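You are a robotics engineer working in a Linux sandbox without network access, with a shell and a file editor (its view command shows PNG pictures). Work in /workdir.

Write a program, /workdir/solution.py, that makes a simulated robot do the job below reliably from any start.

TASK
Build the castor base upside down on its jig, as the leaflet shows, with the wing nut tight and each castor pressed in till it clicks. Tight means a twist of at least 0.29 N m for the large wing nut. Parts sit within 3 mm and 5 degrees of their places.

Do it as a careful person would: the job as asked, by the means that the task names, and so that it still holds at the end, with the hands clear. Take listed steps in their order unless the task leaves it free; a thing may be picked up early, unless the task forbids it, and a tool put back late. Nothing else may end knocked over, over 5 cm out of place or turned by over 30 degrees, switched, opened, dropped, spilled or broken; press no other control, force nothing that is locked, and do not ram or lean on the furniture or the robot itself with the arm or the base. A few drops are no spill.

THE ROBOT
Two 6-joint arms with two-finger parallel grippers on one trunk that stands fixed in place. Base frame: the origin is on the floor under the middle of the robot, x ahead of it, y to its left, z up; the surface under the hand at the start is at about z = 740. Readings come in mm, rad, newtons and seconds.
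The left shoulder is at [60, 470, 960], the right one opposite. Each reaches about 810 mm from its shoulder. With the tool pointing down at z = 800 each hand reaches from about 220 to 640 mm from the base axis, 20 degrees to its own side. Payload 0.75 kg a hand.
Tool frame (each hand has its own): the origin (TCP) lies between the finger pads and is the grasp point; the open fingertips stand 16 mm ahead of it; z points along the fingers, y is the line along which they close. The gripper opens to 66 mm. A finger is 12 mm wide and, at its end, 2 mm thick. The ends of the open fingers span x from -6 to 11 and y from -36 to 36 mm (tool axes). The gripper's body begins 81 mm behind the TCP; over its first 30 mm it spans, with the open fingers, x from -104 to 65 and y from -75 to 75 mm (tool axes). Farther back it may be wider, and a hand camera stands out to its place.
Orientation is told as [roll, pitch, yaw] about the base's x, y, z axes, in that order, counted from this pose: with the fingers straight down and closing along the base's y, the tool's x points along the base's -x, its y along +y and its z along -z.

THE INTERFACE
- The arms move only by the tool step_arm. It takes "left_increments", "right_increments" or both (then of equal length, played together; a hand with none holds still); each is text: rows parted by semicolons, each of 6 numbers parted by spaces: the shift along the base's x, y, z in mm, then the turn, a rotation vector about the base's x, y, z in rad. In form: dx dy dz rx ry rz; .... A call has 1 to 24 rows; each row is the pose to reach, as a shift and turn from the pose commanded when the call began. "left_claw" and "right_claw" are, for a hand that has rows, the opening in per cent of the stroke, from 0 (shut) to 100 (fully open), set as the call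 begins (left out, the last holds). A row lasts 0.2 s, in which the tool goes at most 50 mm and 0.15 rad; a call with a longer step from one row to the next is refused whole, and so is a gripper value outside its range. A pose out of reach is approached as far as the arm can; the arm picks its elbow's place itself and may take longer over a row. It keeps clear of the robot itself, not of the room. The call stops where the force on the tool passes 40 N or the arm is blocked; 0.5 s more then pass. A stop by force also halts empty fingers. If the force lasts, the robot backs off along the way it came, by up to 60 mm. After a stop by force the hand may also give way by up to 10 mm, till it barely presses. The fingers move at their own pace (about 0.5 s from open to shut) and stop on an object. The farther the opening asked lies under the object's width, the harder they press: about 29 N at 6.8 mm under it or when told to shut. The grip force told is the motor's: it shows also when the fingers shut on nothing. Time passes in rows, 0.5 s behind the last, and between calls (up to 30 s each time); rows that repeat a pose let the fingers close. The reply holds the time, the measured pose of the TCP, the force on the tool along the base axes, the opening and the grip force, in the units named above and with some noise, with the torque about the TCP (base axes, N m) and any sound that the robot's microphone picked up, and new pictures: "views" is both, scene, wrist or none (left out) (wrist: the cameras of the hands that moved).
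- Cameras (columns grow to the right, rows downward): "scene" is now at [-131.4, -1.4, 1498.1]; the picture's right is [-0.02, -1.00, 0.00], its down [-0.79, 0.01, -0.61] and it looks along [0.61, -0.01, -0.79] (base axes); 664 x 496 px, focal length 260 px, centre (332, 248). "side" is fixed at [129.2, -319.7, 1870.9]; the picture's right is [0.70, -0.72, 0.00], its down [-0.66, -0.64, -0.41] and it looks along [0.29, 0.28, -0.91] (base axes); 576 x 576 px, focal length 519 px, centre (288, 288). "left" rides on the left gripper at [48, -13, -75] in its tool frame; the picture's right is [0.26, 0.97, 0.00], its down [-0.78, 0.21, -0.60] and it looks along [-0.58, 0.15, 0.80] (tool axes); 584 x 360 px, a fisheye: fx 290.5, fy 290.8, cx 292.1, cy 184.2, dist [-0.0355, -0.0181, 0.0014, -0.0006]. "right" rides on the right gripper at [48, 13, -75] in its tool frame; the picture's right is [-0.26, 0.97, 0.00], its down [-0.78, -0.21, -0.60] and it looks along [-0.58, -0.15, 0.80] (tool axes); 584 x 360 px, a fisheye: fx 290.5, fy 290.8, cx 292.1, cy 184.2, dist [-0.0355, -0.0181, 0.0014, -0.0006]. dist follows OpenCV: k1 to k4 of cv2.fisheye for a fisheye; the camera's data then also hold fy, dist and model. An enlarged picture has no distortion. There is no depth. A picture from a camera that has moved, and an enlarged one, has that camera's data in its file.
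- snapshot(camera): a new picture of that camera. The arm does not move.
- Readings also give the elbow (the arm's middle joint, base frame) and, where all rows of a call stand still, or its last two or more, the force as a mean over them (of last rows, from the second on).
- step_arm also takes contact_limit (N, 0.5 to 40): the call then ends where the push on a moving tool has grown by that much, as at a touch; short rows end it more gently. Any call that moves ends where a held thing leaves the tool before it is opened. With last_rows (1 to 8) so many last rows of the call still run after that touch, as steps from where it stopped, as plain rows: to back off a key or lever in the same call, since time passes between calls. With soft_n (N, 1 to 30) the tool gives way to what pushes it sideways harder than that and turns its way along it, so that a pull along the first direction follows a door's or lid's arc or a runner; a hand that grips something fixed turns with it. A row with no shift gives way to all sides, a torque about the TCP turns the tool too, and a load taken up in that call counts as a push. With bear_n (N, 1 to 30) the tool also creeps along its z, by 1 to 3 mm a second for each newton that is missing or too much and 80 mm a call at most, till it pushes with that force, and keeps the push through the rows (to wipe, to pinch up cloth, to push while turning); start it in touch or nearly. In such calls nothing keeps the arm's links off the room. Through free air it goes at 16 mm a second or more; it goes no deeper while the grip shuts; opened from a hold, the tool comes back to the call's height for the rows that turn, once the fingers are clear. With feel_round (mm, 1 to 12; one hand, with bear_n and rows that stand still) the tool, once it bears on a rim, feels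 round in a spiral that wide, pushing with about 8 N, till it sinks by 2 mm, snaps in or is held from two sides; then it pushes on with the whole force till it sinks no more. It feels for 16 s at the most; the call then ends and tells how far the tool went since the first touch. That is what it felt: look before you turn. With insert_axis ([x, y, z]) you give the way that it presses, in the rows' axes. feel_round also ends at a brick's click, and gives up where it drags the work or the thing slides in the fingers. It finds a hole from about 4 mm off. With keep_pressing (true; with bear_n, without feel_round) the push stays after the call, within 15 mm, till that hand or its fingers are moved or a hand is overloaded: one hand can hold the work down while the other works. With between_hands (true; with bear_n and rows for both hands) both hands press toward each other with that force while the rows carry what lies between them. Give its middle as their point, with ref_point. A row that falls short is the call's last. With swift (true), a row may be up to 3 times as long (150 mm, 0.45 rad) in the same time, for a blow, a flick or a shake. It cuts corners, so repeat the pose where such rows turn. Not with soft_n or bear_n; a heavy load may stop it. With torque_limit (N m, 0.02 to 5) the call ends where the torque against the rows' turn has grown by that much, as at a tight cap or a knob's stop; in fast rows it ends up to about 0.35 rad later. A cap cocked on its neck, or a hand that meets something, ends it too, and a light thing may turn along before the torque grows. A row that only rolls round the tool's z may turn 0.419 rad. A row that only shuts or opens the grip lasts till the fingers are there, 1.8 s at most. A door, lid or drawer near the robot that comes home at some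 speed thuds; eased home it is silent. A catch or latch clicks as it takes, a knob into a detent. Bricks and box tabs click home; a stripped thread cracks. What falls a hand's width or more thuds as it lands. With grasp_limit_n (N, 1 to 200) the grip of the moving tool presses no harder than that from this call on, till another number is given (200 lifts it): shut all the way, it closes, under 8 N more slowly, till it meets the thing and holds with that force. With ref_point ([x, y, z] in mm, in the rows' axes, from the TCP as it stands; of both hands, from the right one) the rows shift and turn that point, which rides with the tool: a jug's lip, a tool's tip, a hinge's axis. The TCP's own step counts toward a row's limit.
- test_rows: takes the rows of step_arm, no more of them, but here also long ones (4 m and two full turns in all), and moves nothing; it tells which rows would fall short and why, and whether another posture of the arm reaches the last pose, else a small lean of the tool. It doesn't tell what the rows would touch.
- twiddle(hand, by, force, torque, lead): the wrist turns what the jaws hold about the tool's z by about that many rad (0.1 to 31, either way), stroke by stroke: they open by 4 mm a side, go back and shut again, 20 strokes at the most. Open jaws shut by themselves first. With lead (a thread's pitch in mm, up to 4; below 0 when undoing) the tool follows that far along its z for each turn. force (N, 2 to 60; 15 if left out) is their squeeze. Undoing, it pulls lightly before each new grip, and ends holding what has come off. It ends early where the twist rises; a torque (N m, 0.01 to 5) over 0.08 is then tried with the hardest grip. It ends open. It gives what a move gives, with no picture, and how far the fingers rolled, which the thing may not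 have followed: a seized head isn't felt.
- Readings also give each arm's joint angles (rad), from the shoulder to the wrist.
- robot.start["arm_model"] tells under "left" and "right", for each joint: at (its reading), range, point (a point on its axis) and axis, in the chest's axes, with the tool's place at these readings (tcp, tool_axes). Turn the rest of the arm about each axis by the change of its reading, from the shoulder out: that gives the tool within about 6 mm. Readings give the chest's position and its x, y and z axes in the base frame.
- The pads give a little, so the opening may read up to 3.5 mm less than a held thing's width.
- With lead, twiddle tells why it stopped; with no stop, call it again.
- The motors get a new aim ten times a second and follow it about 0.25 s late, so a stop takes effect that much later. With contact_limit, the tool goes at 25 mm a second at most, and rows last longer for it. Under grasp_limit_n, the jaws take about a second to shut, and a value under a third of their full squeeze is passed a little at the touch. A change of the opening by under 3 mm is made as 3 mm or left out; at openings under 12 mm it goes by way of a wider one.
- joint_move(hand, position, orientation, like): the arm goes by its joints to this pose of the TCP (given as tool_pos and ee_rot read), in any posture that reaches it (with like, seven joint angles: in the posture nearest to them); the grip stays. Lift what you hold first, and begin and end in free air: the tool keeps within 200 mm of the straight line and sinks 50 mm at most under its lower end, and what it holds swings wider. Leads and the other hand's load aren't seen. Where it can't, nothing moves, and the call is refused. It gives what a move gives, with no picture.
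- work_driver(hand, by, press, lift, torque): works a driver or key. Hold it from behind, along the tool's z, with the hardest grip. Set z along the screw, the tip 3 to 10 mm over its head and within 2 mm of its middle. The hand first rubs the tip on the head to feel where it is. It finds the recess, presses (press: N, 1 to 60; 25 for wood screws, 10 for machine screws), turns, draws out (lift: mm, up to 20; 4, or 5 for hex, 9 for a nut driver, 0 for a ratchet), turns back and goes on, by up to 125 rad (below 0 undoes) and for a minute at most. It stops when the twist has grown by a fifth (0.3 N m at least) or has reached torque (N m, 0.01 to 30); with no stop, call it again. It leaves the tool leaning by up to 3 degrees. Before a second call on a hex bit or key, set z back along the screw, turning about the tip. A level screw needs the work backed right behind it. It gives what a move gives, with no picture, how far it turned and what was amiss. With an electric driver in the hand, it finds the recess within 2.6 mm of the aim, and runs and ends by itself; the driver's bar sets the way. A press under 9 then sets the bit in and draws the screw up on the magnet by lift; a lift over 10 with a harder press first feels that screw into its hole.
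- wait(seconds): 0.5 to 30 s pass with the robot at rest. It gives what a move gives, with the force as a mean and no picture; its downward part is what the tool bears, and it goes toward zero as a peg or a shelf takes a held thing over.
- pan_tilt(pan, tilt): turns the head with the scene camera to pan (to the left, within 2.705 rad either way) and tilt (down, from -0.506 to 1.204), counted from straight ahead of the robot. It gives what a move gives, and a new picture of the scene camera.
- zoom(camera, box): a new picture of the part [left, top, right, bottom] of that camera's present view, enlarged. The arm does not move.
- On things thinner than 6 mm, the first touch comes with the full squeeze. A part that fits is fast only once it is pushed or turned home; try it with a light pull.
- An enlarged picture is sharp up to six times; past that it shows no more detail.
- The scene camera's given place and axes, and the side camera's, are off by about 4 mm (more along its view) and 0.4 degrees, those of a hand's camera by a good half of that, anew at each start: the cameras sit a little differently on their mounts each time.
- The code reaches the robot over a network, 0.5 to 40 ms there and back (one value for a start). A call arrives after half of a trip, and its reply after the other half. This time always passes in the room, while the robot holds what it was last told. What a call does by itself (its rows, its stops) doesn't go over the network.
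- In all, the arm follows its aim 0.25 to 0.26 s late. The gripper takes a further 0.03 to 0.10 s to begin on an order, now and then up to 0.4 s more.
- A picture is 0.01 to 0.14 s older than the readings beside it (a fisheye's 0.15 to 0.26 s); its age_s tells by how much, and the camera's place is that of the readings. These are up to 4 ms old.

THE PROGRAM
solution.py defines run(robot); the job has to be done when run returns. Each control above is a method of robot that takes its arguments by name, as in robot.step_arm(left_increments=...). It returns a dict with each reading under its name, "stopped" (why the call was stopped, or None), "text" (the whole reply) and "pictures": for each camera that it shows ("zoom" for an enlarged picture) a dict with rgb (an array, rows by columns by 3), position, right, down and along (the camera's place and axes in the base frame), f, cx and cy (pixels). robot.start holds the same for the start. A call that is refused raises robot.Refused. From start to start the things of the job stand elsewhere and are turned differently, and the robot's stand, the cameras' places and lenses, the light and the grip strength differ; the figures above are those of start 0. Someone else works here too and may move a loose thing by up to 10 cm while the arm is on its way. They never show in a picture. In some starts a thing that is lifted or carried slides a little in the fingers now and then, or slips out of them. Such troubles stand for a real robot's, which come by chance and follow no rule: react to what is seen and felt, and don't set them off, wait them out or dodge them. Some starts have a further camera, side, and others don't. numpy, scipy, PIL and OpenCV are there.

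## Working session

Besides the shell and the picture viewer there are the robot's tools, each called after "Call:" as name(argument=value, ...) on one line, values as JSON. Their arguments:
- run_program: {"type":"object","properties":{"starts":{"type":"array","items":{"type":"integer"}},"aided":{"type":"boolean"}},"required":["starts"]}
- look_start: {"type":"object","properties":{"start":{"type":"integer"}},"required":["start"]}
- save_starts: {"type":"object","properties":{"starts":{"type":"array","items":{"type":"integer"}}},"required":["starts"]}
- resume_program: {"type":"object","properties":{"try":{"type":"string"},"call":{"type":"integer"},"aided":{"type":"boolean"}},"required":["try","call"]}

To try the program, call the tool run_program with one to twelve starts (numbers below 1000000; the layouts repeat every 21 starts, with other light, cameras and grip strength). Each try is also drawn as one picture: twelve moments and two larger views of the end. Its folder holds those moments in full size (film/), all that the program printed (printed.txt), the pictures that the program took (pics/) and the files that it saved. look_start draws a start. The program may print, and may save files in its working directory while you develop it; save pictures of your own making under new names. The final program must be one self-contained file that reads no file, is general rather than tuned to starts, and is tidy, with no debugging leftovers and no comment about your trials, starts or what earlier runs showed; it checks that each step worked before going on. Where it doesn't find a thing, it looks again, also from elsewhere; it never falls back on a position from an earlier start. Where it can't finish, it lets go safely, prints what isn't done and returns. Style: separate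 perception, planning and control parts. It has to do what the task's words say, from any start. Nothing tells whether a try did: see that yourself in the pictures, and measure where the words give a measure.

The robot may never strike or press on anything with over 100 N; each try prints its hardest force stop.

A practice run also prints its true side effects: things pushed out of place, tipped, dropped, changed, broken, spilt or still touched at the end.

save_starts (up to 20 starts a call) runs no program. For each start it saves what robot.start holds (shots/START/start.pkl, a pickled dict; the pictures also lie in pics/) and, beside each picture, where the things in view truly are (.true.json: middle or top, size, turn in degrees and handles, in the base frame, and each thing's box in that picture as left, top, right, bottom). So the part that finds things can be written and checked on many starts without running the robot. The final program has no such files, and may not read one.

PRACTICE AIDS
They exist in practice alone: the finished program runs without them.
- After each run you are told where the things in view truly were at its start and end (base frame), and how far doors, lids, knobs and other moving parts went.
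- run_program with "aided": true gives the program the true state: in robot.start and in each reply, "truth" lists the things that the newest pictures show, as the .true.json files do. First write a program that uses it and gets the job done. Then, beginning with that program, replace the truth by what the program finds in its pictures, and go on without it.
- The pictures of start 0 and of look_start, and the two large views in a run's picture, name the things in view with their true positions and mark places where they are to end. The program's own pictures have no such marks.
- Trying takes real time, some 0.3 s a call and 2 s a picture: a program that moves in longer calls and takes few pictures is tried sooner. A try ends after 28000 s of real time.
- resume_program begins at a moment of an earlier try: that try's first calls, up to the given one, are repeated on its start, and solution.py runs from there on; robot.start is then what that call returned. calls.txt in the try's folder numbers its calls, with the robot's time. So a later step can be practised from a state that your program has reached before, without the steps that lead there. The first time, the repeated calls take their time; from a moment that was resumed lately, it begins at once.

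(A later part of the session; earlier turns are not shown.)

```bash
cd /workdir; cat src/33_plan.py
```

```text
@dataclasses.dataclass
class Move:
    """Taking a loose part: to its seat, or to a staging place if there is one."""

    cost: float
    arm: "Arm"
    body: Body
    onward: np.ndarray          # for each grip, the cost of going on with it
    staging: "Staging" = None


class Staging:
    """The free places where a part may be put down, and the cost of going on from each."""

    PENALTY = 4.0               # for each time that a part is put down and taken again

    def __init__(self, scene, arms, body, finish):
        """finish has, for each arm, the cost of seating the part with each grip."""
        space, grips = Space(scene, [body]), GRIPS[body.shape]
        self.poses, self.costs = self.places(scene, space, arms, body)
        rates = {arm: grips.rate(space, arm.chain, self.poses) for arm in arms}
        self.onward = {arm: np.full(len(grips.poses), NEVER) for arm in arms}
        self.values = self.costs
        for _ in range(2 if len(self.poses) else 0):
            self.values = self.costs + self.PENALTY + np.min([
                (rates[arm] + grips.costs + np.minimum(finish[arm], self.onward[arm])).min(1)
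                for arm in arms], 0)
            self.onward = {arm: (rates[arm] + self.values[:, None]).min(0) for arm in arms}

    @staticmethod
    def places(scene, space, arms, body):
        """Some poses of the part on the bare work top, and what each costs for lack of room."""
        shape, grid = body.shape, Relief.grid()
        free = Relief.within(scene.top, 25) & (space.relief.height < TABLE + 1)
        room = cv2.distanceTransform(free.astype(np.uint8), cv2.DIST_L2, 5) * Relief.CELL
        spots = []
        for arm in arms:
            reach = np.linalg.norm((grid - arm.chain.shoulder)[..., :2], axis=-1)
            merit = np.minimum(room, shape.radius + 60) - 0.25 * np.maximum(abs(reach - 410) - 70, 0)
            merit[(room < min(shape.radius, 30) + 8) | (reach > 680)] = -np.inf
            for _ in range(4):
                if np.isfinite(merit.max()):
                    spots.append(grid[np.unravel_index(merit.argmax(), merit.shape)])
                    merit[np.linalg.norm(grid - spots[-1], axis=-1) < 70] = -np.inf
        rests = resting(shape, [*STAGING_UPS[shape], body.pose[2, :3]], 18)
        extra = np.where(np.arange(len(rests)) < len(rests) - 18, 0.0, 3.0)
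        poses = (shift(np.reshape(spots, (-1, 1, 3))) @ rests).reshape(-1, 4, 4)
        poses[:, :2, 3] -= (poses[:, :3, :3] @ shape.middle)[:, :2]
        least = room[Relief.cells(apply(poses, shape.cloud))].min(1)
        costs = np.tile(extra, len(spots)) + np.maximum(45 - least, 0) / 25
        return poses[least > 8], costs[least > 8]

    def best(self, space, arm, load):
        """The place for a part as it is held, or None."""
        costs = np.minimum(self.values, self.costs + 30) + space.rate(arm.chain, self.poses @ inverse(load.held), load.opening, load.width)
        return self.poses[costs.argmin()] if np.isfinite(costs).any() else None


STAGING_UPS = {LEG: [EZ], DISC: [EZ], WASHER: [EZ], NUT: [EZ], BUSH: [EZ, (1, 0, 0.2)], CASTOR: [EY, -EY]}


class Planner:
    """Chooses the part, the arm, the grip and the seat, and how to turn the hub for them."""

    STEP = 6 * DEG              # of the hub's turns

    def __init__(self, scene, arms):
        self.scene, self.arms = scene, arms
        self.sectors = {}
        self.tried = []         # the tool's pose at each grip that has not led to its end
        self.hints = []         # where parts were last seen that have gone from there

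    def seats(self, shape):
        """The slot and the pose of each way in which a part may go into an empty seat."""
        spins = FITTINGS[shape].spins
        pairs = list(itertools.product(self.scene.empty(shape), turn(EZ, np.arange(spins) * 2 * math.pi / spins)))
        return ([slot for slot, _ in pairs],
                np.array([self.scene.hub.pose @ seat_pose(shape, slot) @ spin for slot, spin in pairs]))

    def seating_costs(self, space, arm, shape, seats):
        """The cost of each seat (rows) with each grip, and of the pressing that may be left to do."""
        grips = GRIPS[shape]
        costs = grips.seating + grips.rate(space, arm.chain, raised(seats, max(FITTINGS[shape].end, 0)),
                                           np.isfinite(grips.seating))
        left = costs[:, grips.presses].min(1) if grips.presses.any() else np.zeros(len(seats))
        return costs + np.where(grips.presses, 0, left[:, None]), left

    def seat_for(self, arm, load):
        """The best slot and pose for a part as it is held, or None."""
        space, (slots, seats) = Space(self.scene), self.seats(load.shape)
        tools = raised(seats, max(FITTINGS[load.shape].end, 0)) @ inverse(load.held)
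        costs = space.rate(arm.chain, tools, load.opening, load.width)
        if not load.presses:
            costs += self.seating_costs(space, arm, load.shape, seats)[1]
        costs += 0.05 * abs(arm.chain.solve(tools) - arm.q).max(1)
        return (slots[costs.argmin()], seats[costs.argmin()]) if np.isfinite(costs).any() else None

    def taking_costs(self, body, arms, without=()):
        """For each arm, the cost of each grip on a loose part."""
        space, grips = Space(self.scene, [body, *without]), GRIPS[body.shape]
        costs, tools = grips.costs.astype(float), body.pose @ grips.poses
        for tool in self.tried:
            relative = inverse(tool) @ tools
            costs += 1.5 * ((np.linalg.norm(relative[:, :3, 3], axis=1) < 12) & (np.trace(relative, 0, 1, 2) > 3.85))
        return {arm: costs + grips.rate(space, arm.chain, body.pose[None])[0] for arm in arms}

    def grip_for(self, move, nearness):
        """The number of the best grip for a move, or None; nearness favours the present posture."""
        arm = move.arm
        costs = self.taking_costs(move.body, [arm])[arm] + move.onward
        looks = arm.chain.solve(look_pose(move.body.pose @ GRIPS[move.body.shape].poses))
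        costs += nearness * np.linalg.norm(looks - arm.q, axis=1)
        return costs.argmin() if np.isfinite(costs).any() else None

    def fitting_move(self, bodies):
        """The best next move toward seating one of some loose parts of a kind, or None."""
        shape, space = bodies[0].shape, Space(self.scene)
        seats = self.seats(shape)[1]
        finish = {arm: self.seating_costs(space, arm, shape, seats)[0].min(0) for arm in self.arms}
        taking = {body: self.taking_costs(body, self.arms) for body in bodies if not self.scene.lying_on(body)}
        moves = [Move((costs[arm] + finish[arm]).min(), arm, body, finish[arm])
                 for body, costs in taking.items() for arm in self.arms]
        for body in sorted(taking, key=lambda body: min(costs.min() for costs in taking[body].values())):
            if not any(move.cost < Staging.PENALTY + 2 or move.staging for move in moves):
                moves += self.staging_moves(body, finish)
        moves = [move for move in moves if move.cost < NEVER]
        return min(moves, key=lambda move: move.cost) if moves else self.freeing_move(bodies)

    def staging(self, body, finish=None):
        return Staging(self.scene, self.arms, body, finish or dict.fromkeys(self.arms, GRIPS[body.shape].seating))

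    def staging_moves(self, body, finish=None):
        staging, taking = self.staging(body, finish), self.taking_costs(body, self.arms)
        moves = [Move((taking[arm] + staging.onward[arm]).min(), arm, body, staging.onward[arm], staging)
                 for arm in self.arms]
        return [move for move in moves if move.cost < NEVER]

    def clearing_move(self, body):
        """The best move that puts a part down elsewhere, where it is easy to take again; or None."""
        moves = [] if self.scene.lying_on(body) else self.staging_moves(body)
        return min(moves, key=lambda move: move.cost) if moves else None

    def freeing_move(self, bodies):
        """A move that takes away what lies on one of some parts or keeps the fingers off it."""
        for body in bodies:
            near = [other for other in self.scene.loose if other is not body
                    and norm(other.centre - body.centre) < other.shape.radius + body.shape.radius + 40]
            gains = {other: min(costs.min() for costs in self.taking_costs(body, self.arms, [other]).values())
                     for other in near}
            for other in self.scene.lying_on(body) or sorted(near, key=gains.get):
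                if move := self.clearing_move(other):
                    return move
        return None

    def search_points(self):
        """The places to look at closely for a part that is missing, the likeliest first."""
        yield from self.hints[::-1][:2]
        places = [self.scene.centre + (x, y, 0) for y in range(-520, 521, 173) for x in (-170, 20, 190)]
        inside = Relief.within(self.scene.top, 0) & (self.scene.tall < TABLE + 100)
        last = self.hints[-1] if self.hints else self.scene.centre
        yield from sorted((place for place in places if inside[Relief.cells(place)]), key=lambda place: norm(place - last))

    def sector(self, arm, shape):
        """An arm's strain at a seat, for each STEP of the seat's direction from the hub."""
        if (arm, shape) not in self.sectors:
            grips, fitting = GRIPS[shape], FITTINGS[shape]
            good = grips.seating < 0.5
            spins = turn(EZ, np.arange(0, fitting.spins, 2) * 2 * math.pi / fitting.spins)
            tools = seat_pose(shape, 0) @ spins[:, None] @ grips.poses[good]
            costs = grips.seating[good] + 1 + tools[..., 2, 2]
            self.sectors[arm, shape] = np.array([
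                (costs + arm.chain.strain(arm.chain.solve(shift(self.scene.centre) @ turn(EZ, angle) @ tools))).min()
                for angle in np.arange(0, 2 * math.pi - 0.01, self.STEP)])
        return self.sectors[arm, shape]

    def hub_turn(self, bodies):
        """How far to turn the hub so that empty seats for these parts come within easy reach."""
        shape, scene = bodies[0].shape, self.scene
        if FITTINGS[shape].count == 1 or len(scene.empty(LEG)) == FITTINGS[LEG].count:
            return 0.0
        arm = min(self.arms, key=lambda arm: min(norm(body.centre - arm.chain.shoulder) for body in bodies))
        sector = self.sector(arm, shape)
        turns = np.arange(-30, 31) * self.STEP
        angles = heading(scene.hub.pose[:, 0]) + turns[:, None] + np.array(scene.empty(shape)) * 72 * DEG
        excess = np.interp(angles, np.arange(len(sector)) * self.STEP, np.minimum(sector - sector.min(), 9),
                           period=2 * math.pi)
        if excess[turns == 0].min() < 1.0:
            return 0.0
        merit = (np.clip(1.6 - excess, 0, None) * (excess < 0.8)).sum(1) - 0.25 * abs(turns)
        merit -= 0.08 * abs(wrap(scene.turned + turns))
        for way in (1, -1):
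            push = self.push(way * math.pi)
            merit -= np.where(turns * way > (abs(push.angle) if push else 0), 0.7 if push else NEVER, 0)
        return turns[merit.argmax()]

    def push(self, angle):
        """The fingertip's push on a leg that turns the hub by as much of an angle as it can; or None."""
        scene, way = self.scene, np.sign(angle)
        turns = turn(EZ, np.linspace(0, angle, 2 + int(abs(angle) / self.STEP)))
        pushes = []
        for arm, (shape, slot), radius, tilt, roll in itertools.product(
                self.arms, scene.fitted, (165, 120), (0, 15, 30), (0, math.pi)):
            if shape is LEG:
                axes = rot(EY * tilt * DEG) @ DOWN @ rot(EZ * roll)
                flank = 18.03 - (radius - 59.5) * 0.0406 + 4.5 + (165 - radius) * 0.03
                tool = turn(EZ, slot * 72 * DEG) @ frame(axes, [radius, -way * flank, 36] - axes @ TIP)
                path = scene.hub.pose @ turns @ tool
                start = shift(scene.hub.pose[:3, :3] @ rot(EZ * slot * 72 * DEG) @ EY * -way * 17) @ path[0]
                q = arm.chain.solve(np.r_[[raised(start, 80)], path])
                jumps = abs(np.diff(q, axis=0)).max(1) > 0.7
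                costs = np.maximum.accumulate(np.where(jumps, NEVER, arm.chain.strain(q[1:])))
                count = (costs < 2.5).sum() * arm.chain.allows(q[0])
                if count >= min(4, len(turns)):
                    done = angle * (count - 1) / (len(turns) - 1)
                    pushes.append(Push(costs[count - 1] * 0.1 + (165 - radius) / 200 - abs(done),
                                       arm, slot, done, start, path[:count]))
        space, bare = Space(scene), Space(scene, assembly=False)
        for push in sorted(pushes, key=lambda push: push.cost):
            points = hand_points(push.arm.chain, 0)
            if (space.crowding(push.start[None], points)[0] < 1 and space.crowding(push.path[:1], points[points[:, 2] < -12])[0] < 3
                    and bare.crowding(push.path, points).max() < 3):
                return push
        return None

    def fork(self):
        """The arm and the least tilt with which it reaches the nut at ease."""
        for tilt in np.arange(8, 40) * DEG:
            for arm in self.arms:
                fork = Fork(arm, self.scene.centre, tilt)
                q = arm.chain.solve(np.array([fork.pose(STUD_TOP), fork.pose(STUD_TOP + 40)]))
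                if q[0, 2] > 0.7 and arm.chain.allows(q).all():
                    return fork
        return None

    def brace(self, fork):
        """The other arm, a slot and a grip on its leg's end, well clear of the fork; or None."""
        arm = next(arm for arm in self.arms if arm is not fork.arm)
        swept = apply(fork.pose(STUD_TOP + 10) @ turn(EZ, np.arange(18) * 20 * DEG), hand_points(fork.arm.chain, 66))
        tree, points, options = KDTree(swept.reshape(-1, 3)), hand_points(arm.chain, 60), []
        grips = Grips(fan((SOCKET - 2, 0, 22), spokes((-20, 0, 20)), -EZ, range(-40, 41, 8), 33.9, 26))
        for slot in range(FITTINGS[LEG].count):
            leg = self.scene.hub.pose @ seat_pose(LEG, slot)
            costs = grips.rate(Space(self.scene, assembly=False), arm.chain, leg[None])[0]
            for cost, grip in zip(costs, grips.poses):
                if cost < NEVER and (gap := tree.query(apply(leg @ grip, points))[0].min()) > 20:
                    options.append((cost + max(70 - gap, 0) / 15, slot, grip))
        return (arm, *min(options, key=lambda option: option[0])[1:]) if options else None


@dataclasses.dataclass
class Push:
    """Turning the hub by an angle, with shut fingers on the side of the leg in a slot."""

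    cost: float
    arm: "Arm"
    slot: int
    angle: float
    start: np.ndarray           # the tool's pose a little off the leg
    path: np.ndarray


@dataclasses.dataclass
class Fork:
    """An arm that turns the nut with its fingers astride it, by rolling its tilted hand."""

    arm: "Arm"
    centre: np.ndarray
    tilt: float

    def pose(self, height):
        """The tool's pose, unrolled, with the fingertips about this high over the work top."""
        away = heading(self.centre - self.arm.chain.shoulder)
        axes = rot(EZ * away) @ rot(-EY * self.tilt) @ DOWN
        return frame(axes, self.centre + (height + 5) * EZ - axes[:, 2] * (TIP[2] - 5 / math.cos(self.tilt)))

    def roll_for(self, nut):
        """The roll to start a stroke from: with the fingers square to the wings."""
        rolls = np.arange(-2.9, 0.3, 0.02)
        closing = (self.pose(0) @ turn(EZ, rolls))[:, :3, 1]
        return rolls[abs(closing @ nut[:3, 0]).argmin()]
```

```bash
cd /workdir; cat src/10_shape.py src/11_parts.py
```

```text
# ======================================================================================
# Part models
# ======================================================================================

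class Solid:
    """A convex piece of a thing."""

    def __init__(self, points):
        points = np.asarray(points, float)
        hull = ConvexHull(points)
        self.points = points[hull.vertices]
        self.planes = np.unique(hull.equations.round(5), axis=0)
        self.centre = (self.points.min(0) + self.points.max(0)) / 2
        self.radius = float(np.linalg.norm(self.points - self.centre, axis=1).max())


class Shape:
    """A rigid thing: its sharp edges and round walls for the eye, and its convex pieces."""

    def __init__(self, step=2.0, name="thing"):
        self.step, self.name = step, name
        self.edges = np.zeros((0, 12))      # place, tangent and the normals of the two faces
        self.walls = np.zeros((0, 9))       # place on the axis, axis, radius, its slope, spare
        self.solids = []
        self.sketches = {}                  # samples of the edges in sight, by way of looking

    def points(self):
        return np.vstack([solid.points for solid in self.solids])

    def cloud(self):
        """Some two hundred points all over it."""
        points = np.r_[self.points, self.edges[:, :3]]
        return points[::1 + len(points) // 200]

    def middle(self):
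        return (self.points.min(0) + self.points.max(0)) / 2

    def radius(self):
        return float(np.linalg.norm(self.points - self.middle, axis=1).max())

    def corners(self, margin):
        return np.array(list(itertools.product(*zip(self.points.min(0) - margin,
                                                    self.points.max(0) + margin))))

    def line(self, a, b, normal_a, normal_b):
        a, b = np.array(a, float), np.array(b, float)
        count = max(1, round(norm(b - a) / self.step + 0.013))
        places = a + np.outer((np.arange(count) + 0.5) / count, b - a)
        rest = np.r_[unit(b - a), unit(normal_a), unit(normal_b)]
        self.edges = np.vstack([self.edges, np.c_[places, np.tile(rest, (count, 1))]])

    def outline(self, corners, z, facing=1, closed=True):
        """The level edges of an anticlockwise outline; z may be one height for each corner."""
        corners = np.c_[corners, np.broadcast_to(z, len(corners))]
        for a, b in list(zip(corners, np.roll(corners, -1, 0)))[:None if closed else -1]:
            self.line(a, b, facing * EZ, np.cross(b - a, EZ))

    def upright(self, before, corner, after, low, high):
        """The upright edge at a corner of an anticlockwise outline."""
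        a, b, c = (np.r_[p, 0.0] for p in (before, corner, after))
        self.line(b + low * EZ, b + high * EZ, np.cross(b - a, EZ), np.cross(c - b, EZ))

    def ring(self, radius, z, facing=1, outward=1, base=np.eye(4), arc=(0, 2 * math.pi)):
        count = max(3, round(radius * (arc[1] - arc[0]) / self.step + 0.013))
        angles = arc[0] + (np.arange(count) + 0.5) / count * (arc[1] - arc[0])
        radial = np.c_[np.cos(angles), np.sin(angles), 0 * angles]
        axes = base[:3, :3].T
        rows = np.c_[apply(base, radial * radius + z * EZ), np.cross(EZ, radial) @ axes,
                     np.tile(facing * EZ @ axes, (count, 1)), outward * radial @ axes]
        self.edges = np.vstack([self.edges, rows])

    def wall(self, radius, low, high, base=np.eye(4), top_radius=None):
        """A round wall, seen by its two outlines."""
        slope = 0 if top_radius is None else (top_radius - radius) / (high - low)
        count = max(1, round((high - low) / self.step + 0.013))
        rise = (np.arange(count) + 0.5) / count * (high - low)
        rows = np.c_[apply(base, np.outer(low + rise, EZ)), np.tile(base[:3, 2], (count, 1)),
                     radius + slope * rise, np.full(count, slope), np.zeros(count)]
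        self.walls = np.vstack([self.walls, rows])

    def drum(self, radius, low, high, base=np.eye(4), top_radius=None, sides=16):
        angles = np.arange(sides) * 2 * math.pi / sides
        circle = np.c_[np.cos(angles), np.sin(angles), 0 * angles]
        points = np.r_[circle * radius + low * EZ, circle * (top_radius or radius) + high * EZ]
        self.solids.append(Solid(apply(base, points)))

    def block(self, xs, ys, zs, base=np.eye(4)):
        self.solids.append(Solid(apply(base, list(itertools.product(xs, ys, zs)))))

    def board(self, half_length, half_width, low, high, base=np.eye(4)):
        """A plain block with its edges."""
        corners = np.array([(1, 1), (-1, 1), (-1, -1), (1, -1)]) * [half_length, half_width]
        corners += base[:2, 3]
        self.outline(corners, high)
        self.outline(corners, low, -1)
        self.block((-half_length, half_length), (-half_width, half_width), (low, high), base)

    def facing(self, eye):
        """The edge samples that face an eye in the thing's frame: places, tangents, numbers."""
        sight = unit(eye - self.edges[:, :3])
        front = np.maximum((sight * self.edges[:, 6:9]).sum(1), (sight * self.edges[:, 9:]).sum(1))
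        keep = np.flatnonzero(front > 0.05)
        places, tangents, numbers = [self.edges[keep, :3]], [self.edges[keep, 3:6]], [keep]
        if len(self.walls):
            centre, axis = self.walls[:, :3], self.walls[:, 3:6]
            radius, slope = self.walls[:, 6:7], self.walls[:, 7:8]
            rise = ((eye - centre) * axis).sum(1, keepdims=True)
            across = eye - centre - rise * axis
            cosine = (radius + slope * rise) / np.linalg.norm(across, axis=1, keepdims=True)
            keep = np.flatnonzero(abs(cosine[:, 0]) < 0.9)
            sine = np.sqrt(np.maximum(1 - cosine ** 2, 0))
            for k, side in enumerate((1, -1)):
                radial = unit(across) * cosine + side * sine * np.cross(axis, unit(across))
                places.append((centre + radial * radius)[keep])
                tangents.append(unit(axis + radial * slope)[keep])
                numbers.append(keep + len(self.edges) + k * len(self.walls))
        return np.vstack(places), np.vstack(tangents), np.concatenate(numbers)


TABLE = 740.0                               # the work top's height
HUB_TOP, STUD_TOP, JIG_FLOOR, SLOT_FLOOR = 62.0, 89.0, 12.0, 22.0       # above the work top
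SLOT_ANGLES = [k * 72 * DEG for k in (0, 1, -1, 2, -2)]


def hub_shape():
    """The hub on its jig. Origin: on the work top under the stud; x: along one slot."""
    hub = Shape(2.5, "hub")
    radius, back, front, wide, neck = 57.9, 33.25, 47.0, 15.93, 8.93
    mouth, gap = math.sqrt(radius ** 2 - neck ** 2), math.asin(neck / radius)
    slot = np.array([(mouth - 2, -neck - 10), (mouth, -neck), (front, -neck), (front, -wide),
                     (back, -wide), (back, wide), (front, wide), (front, neck), (mouth, neck),
                     (mouth - 2, neck + 10)])
    for angle in SLOT_ANGLES:
        corners = slot @ rot(EZ * angle)[:2, :2].T
        hub.outline(corners[1:-1], HUB_TOP, closed=False)
        hub.ring(radius, HUB_TOP, arc=(angle + gap, angle + 72 * DEG - gap))
        hub.upright(*corners[:3], SLOT_FLOOR, HUB_TOP)
        hub.upright(*corners[-3:], SLOT_FLOOR, HUB_TOP)
    hub.ring(radius, JIG_FLOOR, facing=-1)
    hub.wall(radius, JIG_FLOOR, HUB_TOP)
    hub.drum(radius - 0.5, 0, HUB_TOP, sides=25)
    hub.wall(4.85, HUB_TOP + 1, STUD_TOP - 1.5)
    hub.ring(4.0, STUD_TOP)
    hub.drum(4.9, HUB_TOP, STUD_TOP)
    hub.step = 7.0
    hub.ring(213.7, 21.7)
    hub.ring(172.4, 21.7, outward=-1)
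    hub.ring(172.4, JIG_FLOOR, facing=-1, outward=-1)
    hub.ring(215.6, 0, facing=-1)
    return hub


def finger_shape(side):
    """One finger, in the tool's axes, where it stands when the gripper is shut."""
    finger = Shape(1.5)
    near, far, heel, apex, knee, back, ridge = np.array(
        [(8.5, 0.35, 16.65), (-0.95, 0, 15.85), (-22.2, 5.75, -45), (2.3, 1.65, 0),
         (10.35, 5.4, -40), (8.5, 1.9, 16.65), (18.45, 20.15, -30)]) * [1, side, 1]
    for a, b in ((near, far), (far, heel), (apex, knee), (back, ridge)):
        finger.line(a, b, -side * EY, -side * EY)
    root = np.array([(27, 6, -45), (27, 20, -45), (-22, 20, -45), (-1, 2, 16)]) * [1, side, 1]
    finger.solids.append(Solid([near, far, heel, back, ridge, *root]))
    return finger


PAD = np.array([3.8, 0.0, 12.0])            # where the fingers bear on a thing, in the tool's frame
TIP = np.array([3.8, 0.0, 16.2])
FINGERS = {side: finger_shape(side) for side in (1, -1)}
HUB = hub_shape()


LEG_SEAT, SOCKET, SOCKET_TOP = 122.5, 72.0, 38.4    # a leg's middle from the stud; along and up a leg


def leg_shape():
    """A leg. Origin: the middle of its underside; x: from the T-shaped head to the socket."""
    leg = Shape(2.0, "leg")
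    half = [(59, 13.08, 27.6), (-63.03, 18.03, 40), (-63.03, 8.6, 40), (-75.83, 8.6, 40),
            (-75.83, 15.47, 40), (-89, 15.47, 40)]
    corners = np.array(half + [(x, -y, z) for x, y, z in half[::-1]])
    leg.outline(corners[:, :2], corners[:, 2], closed=False)
    leg.outline(corners[:, :2], 3.8, -1, closed=False)
    for k in (1, 4, 5, 6, 7, 10):
        leg.upright(*corners[k - 1:k + 2, :2], 3.8, 40)
    near, far, mirror = np.array([-59.8, 14.7, 39.7]), np.array([56, 10.0, 27.9]), [1, -1, 1]
    for a, b in ((near, far), (near * mirror, far * mirror), (near, near * mirror)):
        leg.line(a, b, EZ, EZ)
    socket = shift(SOCKET, 0, 0)
    leg.ring(16.93, SOCKET_TOP, base=socket)
    leg.ring(9.45, SOCKET_TOP, outward=-1, base=socket)
    leg.ring(16.93, 3.8, -1, base=socket, arc=(-2.3, 2.3))
    leg.wall(16.93, 3.8, SOCKET_TOP, socket)
    leg.drum(16.93, 0, SOCKET_TOP, socket)
    leg.block((-89, -75.83), (-15.47, 15.47), (0, 40))
    leg.block((-75.83, -63.03), (-8.6, 8.6), (0, 40))
    leg.solids.append(Solid([(x, y * side, z * up) for x, y, z in half[:2]
                             for side in (1, -1) for up in (0, 1)]))
    return leg


STEM, AXLE = 21.3, np.array([14.1, 0.0, 29.0])      # a castor's stem length and its axle's middle


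def castor_shape():
    """A castor. Origin: on the stem, under its collar; z: away from the stem's tip; y: the axle."""
    castor = Shape(1.5, "castor")
    castor.wall(5.02, 1.6 - STEM, 0)
    castor.ring(3.4, -STEM, -1)
    castor.ring(5.02, 1.6 - STEM, -1)
    castor.drum(5.02, 1 - STEM, 0, sides=10)
    castor.ring(8.0, 0, -1)
    castor.ring(8.0, 1.7)
    castor.wall(8.4, 2.2, 14)
    castor.drum(8.2, 0, 25, sides=12)
    for side in (1, -1):
        wheel = shift(AXLE) @ turn(EX, -side * math.pi / 2)
        castor.ring(16.07, 21.2, base=wheel)
        castor.ring(20, 19.56, base=wheel)
        castor.ring(20, 10, -1, base=wheel)
        castor.wall(20, 10, 19.56, wheel)
        castor.ring(22.7, 5.45, base=wheel, arc=sorted((-0.25 * side, 1.6 * side)))
        castor.drum(20, 10, 19.56, wheel, sides=20)
        castor.drum(20, 19.56, 21.2, wheel, 18.5, sides=12)
    arc = np.linspace(-0.25, 1.8, 8)
    hood = np.r_[np.c_[np.cos(arc), 0 * arc, -np.sin(arc)] * 22.7, [[0, 0, 5]]] + AXLE
    castor.solids.append(Solid(np.r_[hood + 5.45 * EY, hood - 5.45 * EY]))
    return castor


BUSH_TOP, FLANGE = 25.0, 2.7


def bush_shape():
    """A bush. Origin: the middle of its narrow end; z: toward the flange."""
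    bush = Shape(1.3, "bush")
    bush.ring(12.5, BUSH_TOP)
    bush.ring(12.5, BUSH_TOP - FLANGE, -1)
    bush.drum(12.5, BUSH_TOP - FLANGE, BUSH_TOP, sides=20)
    bush.ring(6.5, BUSH_TOP, outward=-1)
    bush.wall(8.02, 1.8, BUSH_TOP - FLANGE)
    bush.ring(8.02, 1.8, -1)
    bush.ring(5.3, 0, -1, outward=-1)
    bush.drum(8.02, 0.3, BUSH_TOP - FLANGE)
    return bush


def nut_shape():
    """The wing nut. Origin: the middle of its seat; x: along the wings."""
    nut = Shape(1.3, "wing nut")
    nut.ring(11.5, 14.15)
    nut.ring(5.3, 14.15, outward=-1)
    nut.wall(11.5, 0, 14.15)
    nut.ring(11.5, 0, -1)
    nut.drum(11.5, 0, 14.15)
    wing = [(9.6, 2.8), (19.2, 6.2), (24.8, 16), (24, 24.7), (16.4, 24.85), (8, 12.6)]
    for side in (1, -1):
        nut.solids.append(Solid([(x * side, y, z) for x, z in wing for y in (2.33, -2.33)]))
        for ((x0, z0), (x1, z1)), y in itertools.product(zip(wing, wing[1:]), (2.33, -2.33)):
            nut.line((x0 * side, y, z0), (x1 * side, y, z1), ((z1 - z0) * side, 0, x0 - x1), (0, y, 0))
    return nut


WASHER_TOP, WASHER_REST = 2.5, 22.3                 # its thickness, and its height on its stand


def washer_shape():
    washer = Shape(1.5, "washer")
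    washer.ring(15, WASHER_TOP)
    washer.ring(15, 0, -1)
    washer.ring(5.3, WASHER_TOP, outward=-1)
    for k in range(6):
        washer.block((5.3, 14), (-5.3, 5.3), (0, WASHER_TOP), turn(EZ, k * math.pi / 3))
    return washer


def stand_shape():
    """The washer's stand."""
    stand = Shape(2.0, "stand")
    stand.board(21.85, 21.85, 0, 11.75)
    stand.wall(11.5, 11.75, WASHER_REST)
    stand.drum(11.5, 11.75, WASHER_REST)
    stand.ring(4.6, 30.3)
    stand.drum(4.6, WASHER_REST, 30.3, sides=10)
    return stand


def peg_board_shape():
    board = Shape(4.0, "peg board")
    board.board(135.4, 21.85, 0, 11.7)
    for k in range(-2, 3):
        board.ring(4.6, 21.4, base=shift(55.2 * k, 0, 0))
        board.drum(4.6, 11.7, 21.4, shift(55.2 * k, 0, 0), sides=8)
    return board


def rack_shape():
    rack = Shape(4.0, "rack")
    rack.board(165.6, 28, 0, 11.5)
    rack.board(150.8, 16, 11.5, 35)
    for k in range(-2, 3):
        rack.ring(5.6, 35, outward=-1, base=shift(66.3 * k, 0, 0))
    return rack


def jig_shape():
    """The jig's floor and rim as an obstacle; its edges are part of the hub's shape."""
    jig = Shape()
    jig.drum(215.6, 0, JIG_FLOOR, sides=40)
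    for k in range(24):
        jig.block((172.4, 213.7), (-26, 26), (0, 21.7), turn(EZ, k * 15 * DEG))
    return jig


def leaflet_shape():
    """The leaflet, which leans back on its prop. Origin: the middle of its foot; x: away from the reader."""
    leaflet = Shape(6.0, "leaflet")
    corners, normal = np.array([(0, 211, 0), (147, 211, 259), (147, -211, 259), (0, -211, 0)]), (-259, 0, 147)
    for a, b in zip(corners, np.roll(corners, -1, 0)):
        leaflet.line(a, b, normal, normal)
    leaflet.solids.append(Solid([*corners, (195, 211, 0), (195, -211, 0)]))
    return leaflet


DISC_TOP = 16.0


def disc_shape():
    """The clamp disc. Origin: the middle of its flat side; z: toward the boss."""
    disc = Shape(2.5, "clamp disc")
    disc.ring(52, 3.8)
    disc.ring(52, 0, -1)
    disc.drum(52, 0, 3.8, sides=32)
    disc.step = 1.5
    disc.ring(20, DISC_TOP)
    disc.ring(20, 3.8, -1)
    disc.wall(20, 3.8, DISC_TOP)
    disc.drum(20, 3.8, DISC_TOP, sides=24)
    disc.ring(5.4, DISC_TOP, outward=-1)
    return disc


LEG, CASTOR, BUSH, NUT = leg_shape(), castor_shape(), bush_shape(), nut_shape()
WASHER, STAND, DISC = washer_shape(), stand_shape(), disc_shape()
PEG_BOARD, RACK, JIG, LEAFLET = peg_board_shape(), rack_shape(), jig_shape(), leaflet_shape()
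```

```bash
cd /workdir; cat src/20_fit.py src/21_relief.py
```

```text
# ======================================================================================
# Perception
# ======================================================================================

class Body:
    """A pose that a fit may adjust, with the spread of its first guess along its own axes."""

    def __init__(self, pose, spread=None, shape=None):
        self.pose, self.guess, self.shape = pose.copy(), pose.copy(), shape
        self.spread = None if spread is None else np.asarray(spread, float)
        if self.spread is not None and self.spread.ndim == 1:
            self.spread = np.diag(self.spread ** 2)
        self.covariance = self.spread
        self.support, self.seen = 0.0, 0

    @property
    def evidence(self):
        """How many more of its edge samples found an edge than would by chance."""
        return self.seen * (self.support - 0.35)

    @property
    def centre(self):
        return apply(self.pose, self.shape.middle)


def level_spread(pose, across, up, lean, spin):
    """The covariance, along a pose's own axes, of spreads that are given along the base's."""
    axes = np.kron(np.eye(2), pose[:3, :3].T)
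    return axes @ np.diag(np.square([across, across, up, lean, lean, spin])) @ axes.T


class View:
    """A picture without distortion, and the camera that took it."""

    def __init__(self, picture, camera=None):
        self.rgb = np.asarray(picture["rgb"])
        axes = np.c_[picture["right"], picture["down"], picture["along"]]
        self.told = frame(Rotation.from_matrix(axes).as_matrix(), picture["position"])
        self.camera = camera or Body(self.told)
        self.f, self.centre = picture["f"], np.array([picture["cx"], picture["cy"]]) - 0.5
        self.size = np.array(self.rgb.shape[1::-1])
        self.covers = []                    # (shape, pose) of what stands in the way
        self.tensors = {}

    def project(self, points):
        local = apply(inverse(self.camera.pose), points)
        return local[..., :2] / np.maximum(local[..., 2:], 1.0) * self.f + self.centre

    def on_level(self, pixels, z):
        """Where the rays through these pixels meet a level plane."""
        pixels = np.asarray(pixels, float)
        rays = np.concatenate([(pixels - self.centre) / self.f, np.ones_like(pixels[..., :1])], -1)
        rays = rays @ self.camera.pose[:3, :3].T
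        return self.camera.pose[:3, 3] + rays * (z - self.camera.pose[2, 3]) / rays[..., 2:]

    def contains(self, pixels, margin=0):
        return ((pixels >= margin) & (pixels <= self.size - 1 - margin)).all(-1)

    def tensor(self, blur):
        """The products of the colour gradients, relative to the brightness round about."""
        if blur not in self.tensors:
            smooth = cv2.GaussianBlur(self.rgb.astype(np.float32), (0, 0), blur)
            light = cv2.GaussianBlur(smooth.mean(2), (0, 0), 4 + 2 * blur) + 40
            gain = (math.hypot(blur, 0.9) / 8 / light)[..., None]
            gx = cv2.Sobel(smooth, -1, 1, 0) * gain
            gy = cv2.Sobel(smooth, -1, 0, 1) * gain
            self.tensors[blur] = np.dstack([(gx * gx).mean(2), (gx * gy).mean(2), (gy * gy).mean(2)])
        return self.tensors[blur]

    def contrast(self, pixels, normals, blur):
        """How strong an edge with these normals is at these pixels (samples x places x 2)."""
        tensor = cv2.remap(self.tensor(blur), pixels.astype(np.float32), None, cv2.INTER_LINEAR)
        x, y = normals[:, :1], normals[:, 1:]
        across = tensor[..., 0] * x * x + 2 * tensor[..., 1] * x * y + tensor[..., 2] * y * y
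        along = tensor[..., 0] + tensor[..., 2] - across
        return np.sqrt(np.maximum(across - 3 * along, 0))


def hidden(eye, points, covers):
    """Which of the points a convex piece of the covers, (shape, pose) each, hides from the eye."""
    result = np.zeros(len(points), bool)
    for shape, pose in covers:
        back = inverse(pose)
        start = apply(back, eye)
        rays = apply(back, points) - start
        lengths = np.linalg.norm(rays, axis=1)
        for solid in shape.solids:
            to_centre = solid.centre - start
            reach = rays @ to_centre / lengths
            near = np.flatnonzero((to_centre @ to_centre - reach ** 2 < solid.radius ** 2) & ~result)
            if not len(near):
                continue
            height = solid.planes[:, :3] @ start + solid.planes[:, 3] + 0.3
            rate = rays[near] @ solid.planes[:, :3].T
            cross = -height / np.where(abs(rate) < 1e-9, 1e-9, rate)
            enter = np.where(rate < 0, cross, 0).max(1)
            leave = np.where(rate >= 0, cross, 1).min(1)
            result[near] = enter < np.minimum(leave, 1)
    return result


def visible_edges(view, body, others=()):
    """The edge samples of a body that the view shows: places, tangents (own frame), numbers."""
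    eye = view.camera.pose[:3, 3]
    places, tangents, numbers = body.shape.facing(apply(inverse(body.pose), eye))
    world = apply(body.pose, places)
    ahead = (world - eye) @ view.camera.pose[:3, 2] > 10
    keep = np.flatnonzero(ahead & view.contains(view.project(world), 3))
    covers = [(b.shape, b.pose) for b in dict.fromkeys([body, *others])]
    covers += [(s, view.camera.pose @ p if mounted else p) for s, p, mounted in view.covers]
    keep = keep[~hidden(eye, world[keep], covers)]
    return places[keep], tangents[keep], numbers[keep]


def edge_pixels(view, body, places, tangents):
    """Where edge samples lie in the picture, their normals there and their camera coordinates."""
    relative = inverse(view.camera.pose) @ body.pose
    local = apply(relative, places)
    along = tangents @ relative[:3, :3].T
    flat = local[:, :2] / local[:, 2:]
    way = unit(along[:, :2] - flat * along[:, 2:])
    return flat * view.f + view.centre, np.c_[-way[:, 1], way[:, 0]], local


FAINT = 0.018       # the contrast at which an edge counts half


def match_edges(view, pixels, normals, width):
    """The offset of the picture's edge from each sample along its normal, and its trust."""
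    blur = 0.7 if width < 3 else 1.2
    steps = np.arange(-math.ceil(2.5 * width) - 1, math.ceil(2.5 * width) + 2.0)
    profile = view.contrast(pixels[:, None] + normals[:, None] * steps[:, None], normals, blur)
    left, middle, right = profile[:, :-2], profile[:, 1:-1], profile[:, 2:]
    peak = (middle > left) & (middle >= right)
    offsets = steps[1:-1] + peak * (left - right) / np.minimum(2 * (left - 2 * middle + right), -1e-9)
    rivals = cv2.dilate(profile, np.ones((1, 7), np.uint8))[:, 1:-1]
    strength = peak * middle ** 2 / (middle ** 2 + FAINT ** 2 + (0.3 * rivals) ** 2)
    weight = strength ** 2 * np.exp(-0.5 * (offsets / width) ** 2)
    total = weight.sum(1)
    return (weight * offsets).sum(1) / np.maximum(total, 1e-9), total / (total + 0.15)


def fit(sightings, widths=(5, 3, 2, 1.3, 1, 1)):
    """Adjusts the free bodies and cameras till the models' edges lie on the pictures' edges.

    sightings is a list of (view, bodies). Each body is left with its covariance, the number of
    its edge samples that were in sight and the share of them that found an edge.
    """
    bodies = dict.fromkeys(b for view, group in sightings for b in (view.camera, *group))
    free = [b for b in bodies if b.spread is not None]
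    slots = {b: slice(6 * i, 6 * i + 6) for i, b in enumerate(free)}
    samples = {}
    for count, width in enumerate(widths):
        normal, pull = np.zeros((6 * len(free),) * 2), np.zeros(6 * len(free))
        for body in free:
            weight = np.linalg.inv(body.spread)
            normal[slots[body], slots[body]] = weight
            pull[slots[body]] = weight @ untwist(inverse(body.pose) @ body.guess)
        trusts = {b: [] for b in bodies}
        for view, group in sightings:
            for body in group:
                if count % 2 == 0:
                    samples[view, body] = visible_edges(view, body, group)
                places, tangents, _ = samples[view, body]
                if not len(places):
                    continue
                pixels, normals, local = edge_pixels(view, body, places, tangents)
                offsets, trust = match_edges(view, pixels, normals, width)
                trusts[body].append(trust)
                slope = np.c_[normals, -(normals * local[:, :2]).sum(1) / local[:, 2]]
                slope *= view.f / local[:, 2:]
                jacobian = np.zeros((len(places), len(pull)))
                if view.camera in slots:
                    jacobian[:, slots[view.camera]] = np.c_[-slope, np.cross(slope, local)]
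                if body in slots:
                    own = slope @ (view.camera.pose[:3, :3].T @ body.pose[:3, :3])
                    jacobian[:, slots[body]] = np.c_[own, np.cross(places, own)]
                weighted = jacobian.T * (trust / (1.5 * width ** 2))
                normal += weighted @ jacobian
                pull += weighted @ offsets
        covariance = np.linalg.inv(normal) if free else normal
        step = covariance @ pull
        for body in free:
            body.pose = body.pose @ twist(step[slots[body]])
            body.covariance = covariance[slots[body], slots[body]]
    for body, parts in trusts.items():
        body.seen = sum(map(len, parts))
        body.support = float(np.concatenate(parts).mean()) if parts else 0.0


def best_offset(view, bodies, reach):
    """The shift in the picture, up to reach pixels, that lays the bodies' edges best on its edges."""
    found = [edge_pixels(view, b, *visible_edges(view, b, bodies)[:2])[:2] for b in bodies]
    pixels, normals = (np.vstack(part) for part in zip(*found))
    if len(pixels) < 8:
        return np.zeros(2), 0.0
    thin = slice(None, None, 1 + len(pixels) // 300)
    pitch = max(1.5, reach / 14)
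    steps = np.arange(-round(reach / pitch), round(reach / pitch) + 1) * pitch
    grid = np.stack(np.meshgrid(steps, steps), -1).reshape(-1, 2)
    contrast = view.contrast(pixels[thin, None] + grid, normals[thin], 1.2 if pitch < 3 else 2.0)
    score = (contrast ** 2 / (contrast ** 2 + (2 * FAINT) ** 2)).mean(0)
    best = np.argmax(score * (1 - 0.15 * (grid ** 2).sum(1) / reach ** 2))
    return grid[best], float(score[best])


def aim_camera(view, bodies, reach):
    """Turns the view's camera so that the bodies fall where the picture shows them."""
    offset, _ = best_offset(view, bodies, reach)
    view.camera.pose = view.camera.pose @ frame(rot(np.array([offset[1], -offset[0], 0]) / view.f))



class Relief:
    """The heights of what stands on the work top, on a grid."""

    CELL, CORNER, SIZE = 2.0, np.array([60.0, -900.0]), (480, 900)

    def __init__(self, bodies=(), ground=None):
        self.height = np.full(self.SIZE, TABLE, np.float32) if ground is None else ground.copy()
        for body in bodies:
            for solid in body.shape.solids:
                self.add(solid, body.pose)

    @classmethod
    def cells(cls, points):
        """The rows and columns under some points."""
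        cells = np.clip((points[..., :2] - cls.CORNER) / cls.CELL + 0.5, 0, np.array(cls.SIZE) - 1)
        return cells[..., 0].astype(int), cells[..., 1].astype(int)

    @classmethod
    def grid(cls):
        """The middle of each cell, on the work top."""
        places = np.moveaxis(np.indices(cls.SIZE), 0, -1) * cls.CELL + cls.CORNER
        return np.dstack([places, np.full(cls.SIZE, TABLE)])

    @classmethod
    def within(cls, corners, margin):
        """The cells that lie inside a convex outline by at least a margin."""
        mask = cv2.fillConvexPoly(np.zeros(cls.SIZE, np.uint8), np.array(cls.cells(corners), np.int32).T[:, ::-1], 1)
        return cv2.distanceTransform(mask, cv2.DIST_L2, 5) * cls.CELL > margin

    def add(self, solid, pose):
        rows, columns = self.cells(apply(pose, solid.points))
        box = np.s_[rows.min():rows.max() + 1, columns.min():columns.max() + 1]
        places = np.moveaxis(np.mgrid[box], 0, -1) * self.CELL + self.CORNER
        normals = solid.planes[:, :3] @ pose[:3, :3].T
        room = normals @ pose[:3, 3] - solid.planes[:, 3] - places @ normals[:, :2].T
        upward = normals[:, 2] >= 0
        top = (room[..., upward] / np.maximum(normals[upward, 2], 1e-6)).min(-1)
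        bottom = (room[..., ~upward] / np.minimum(normals[~upward, 2], -1e-6)).max(-1)
        np.maximum(self.height[box], np.where(top >= bottom, top, 0), out=self.height[box])

    def widened(self, margin):
        """The heights with everything wider by a margin, or narrower by a negative one."""
        size = 2 * round(abs(margin) / self.CELL) + 1
        offsets = np.indices((size, size)) - size // 2
        disk = (np.hypot(*offsets) <= size // 2 + 0.3).astype(np.uint8)
        return (cv2.dilate if margin > 0 else cv2.erode)(self.height, disk)
```

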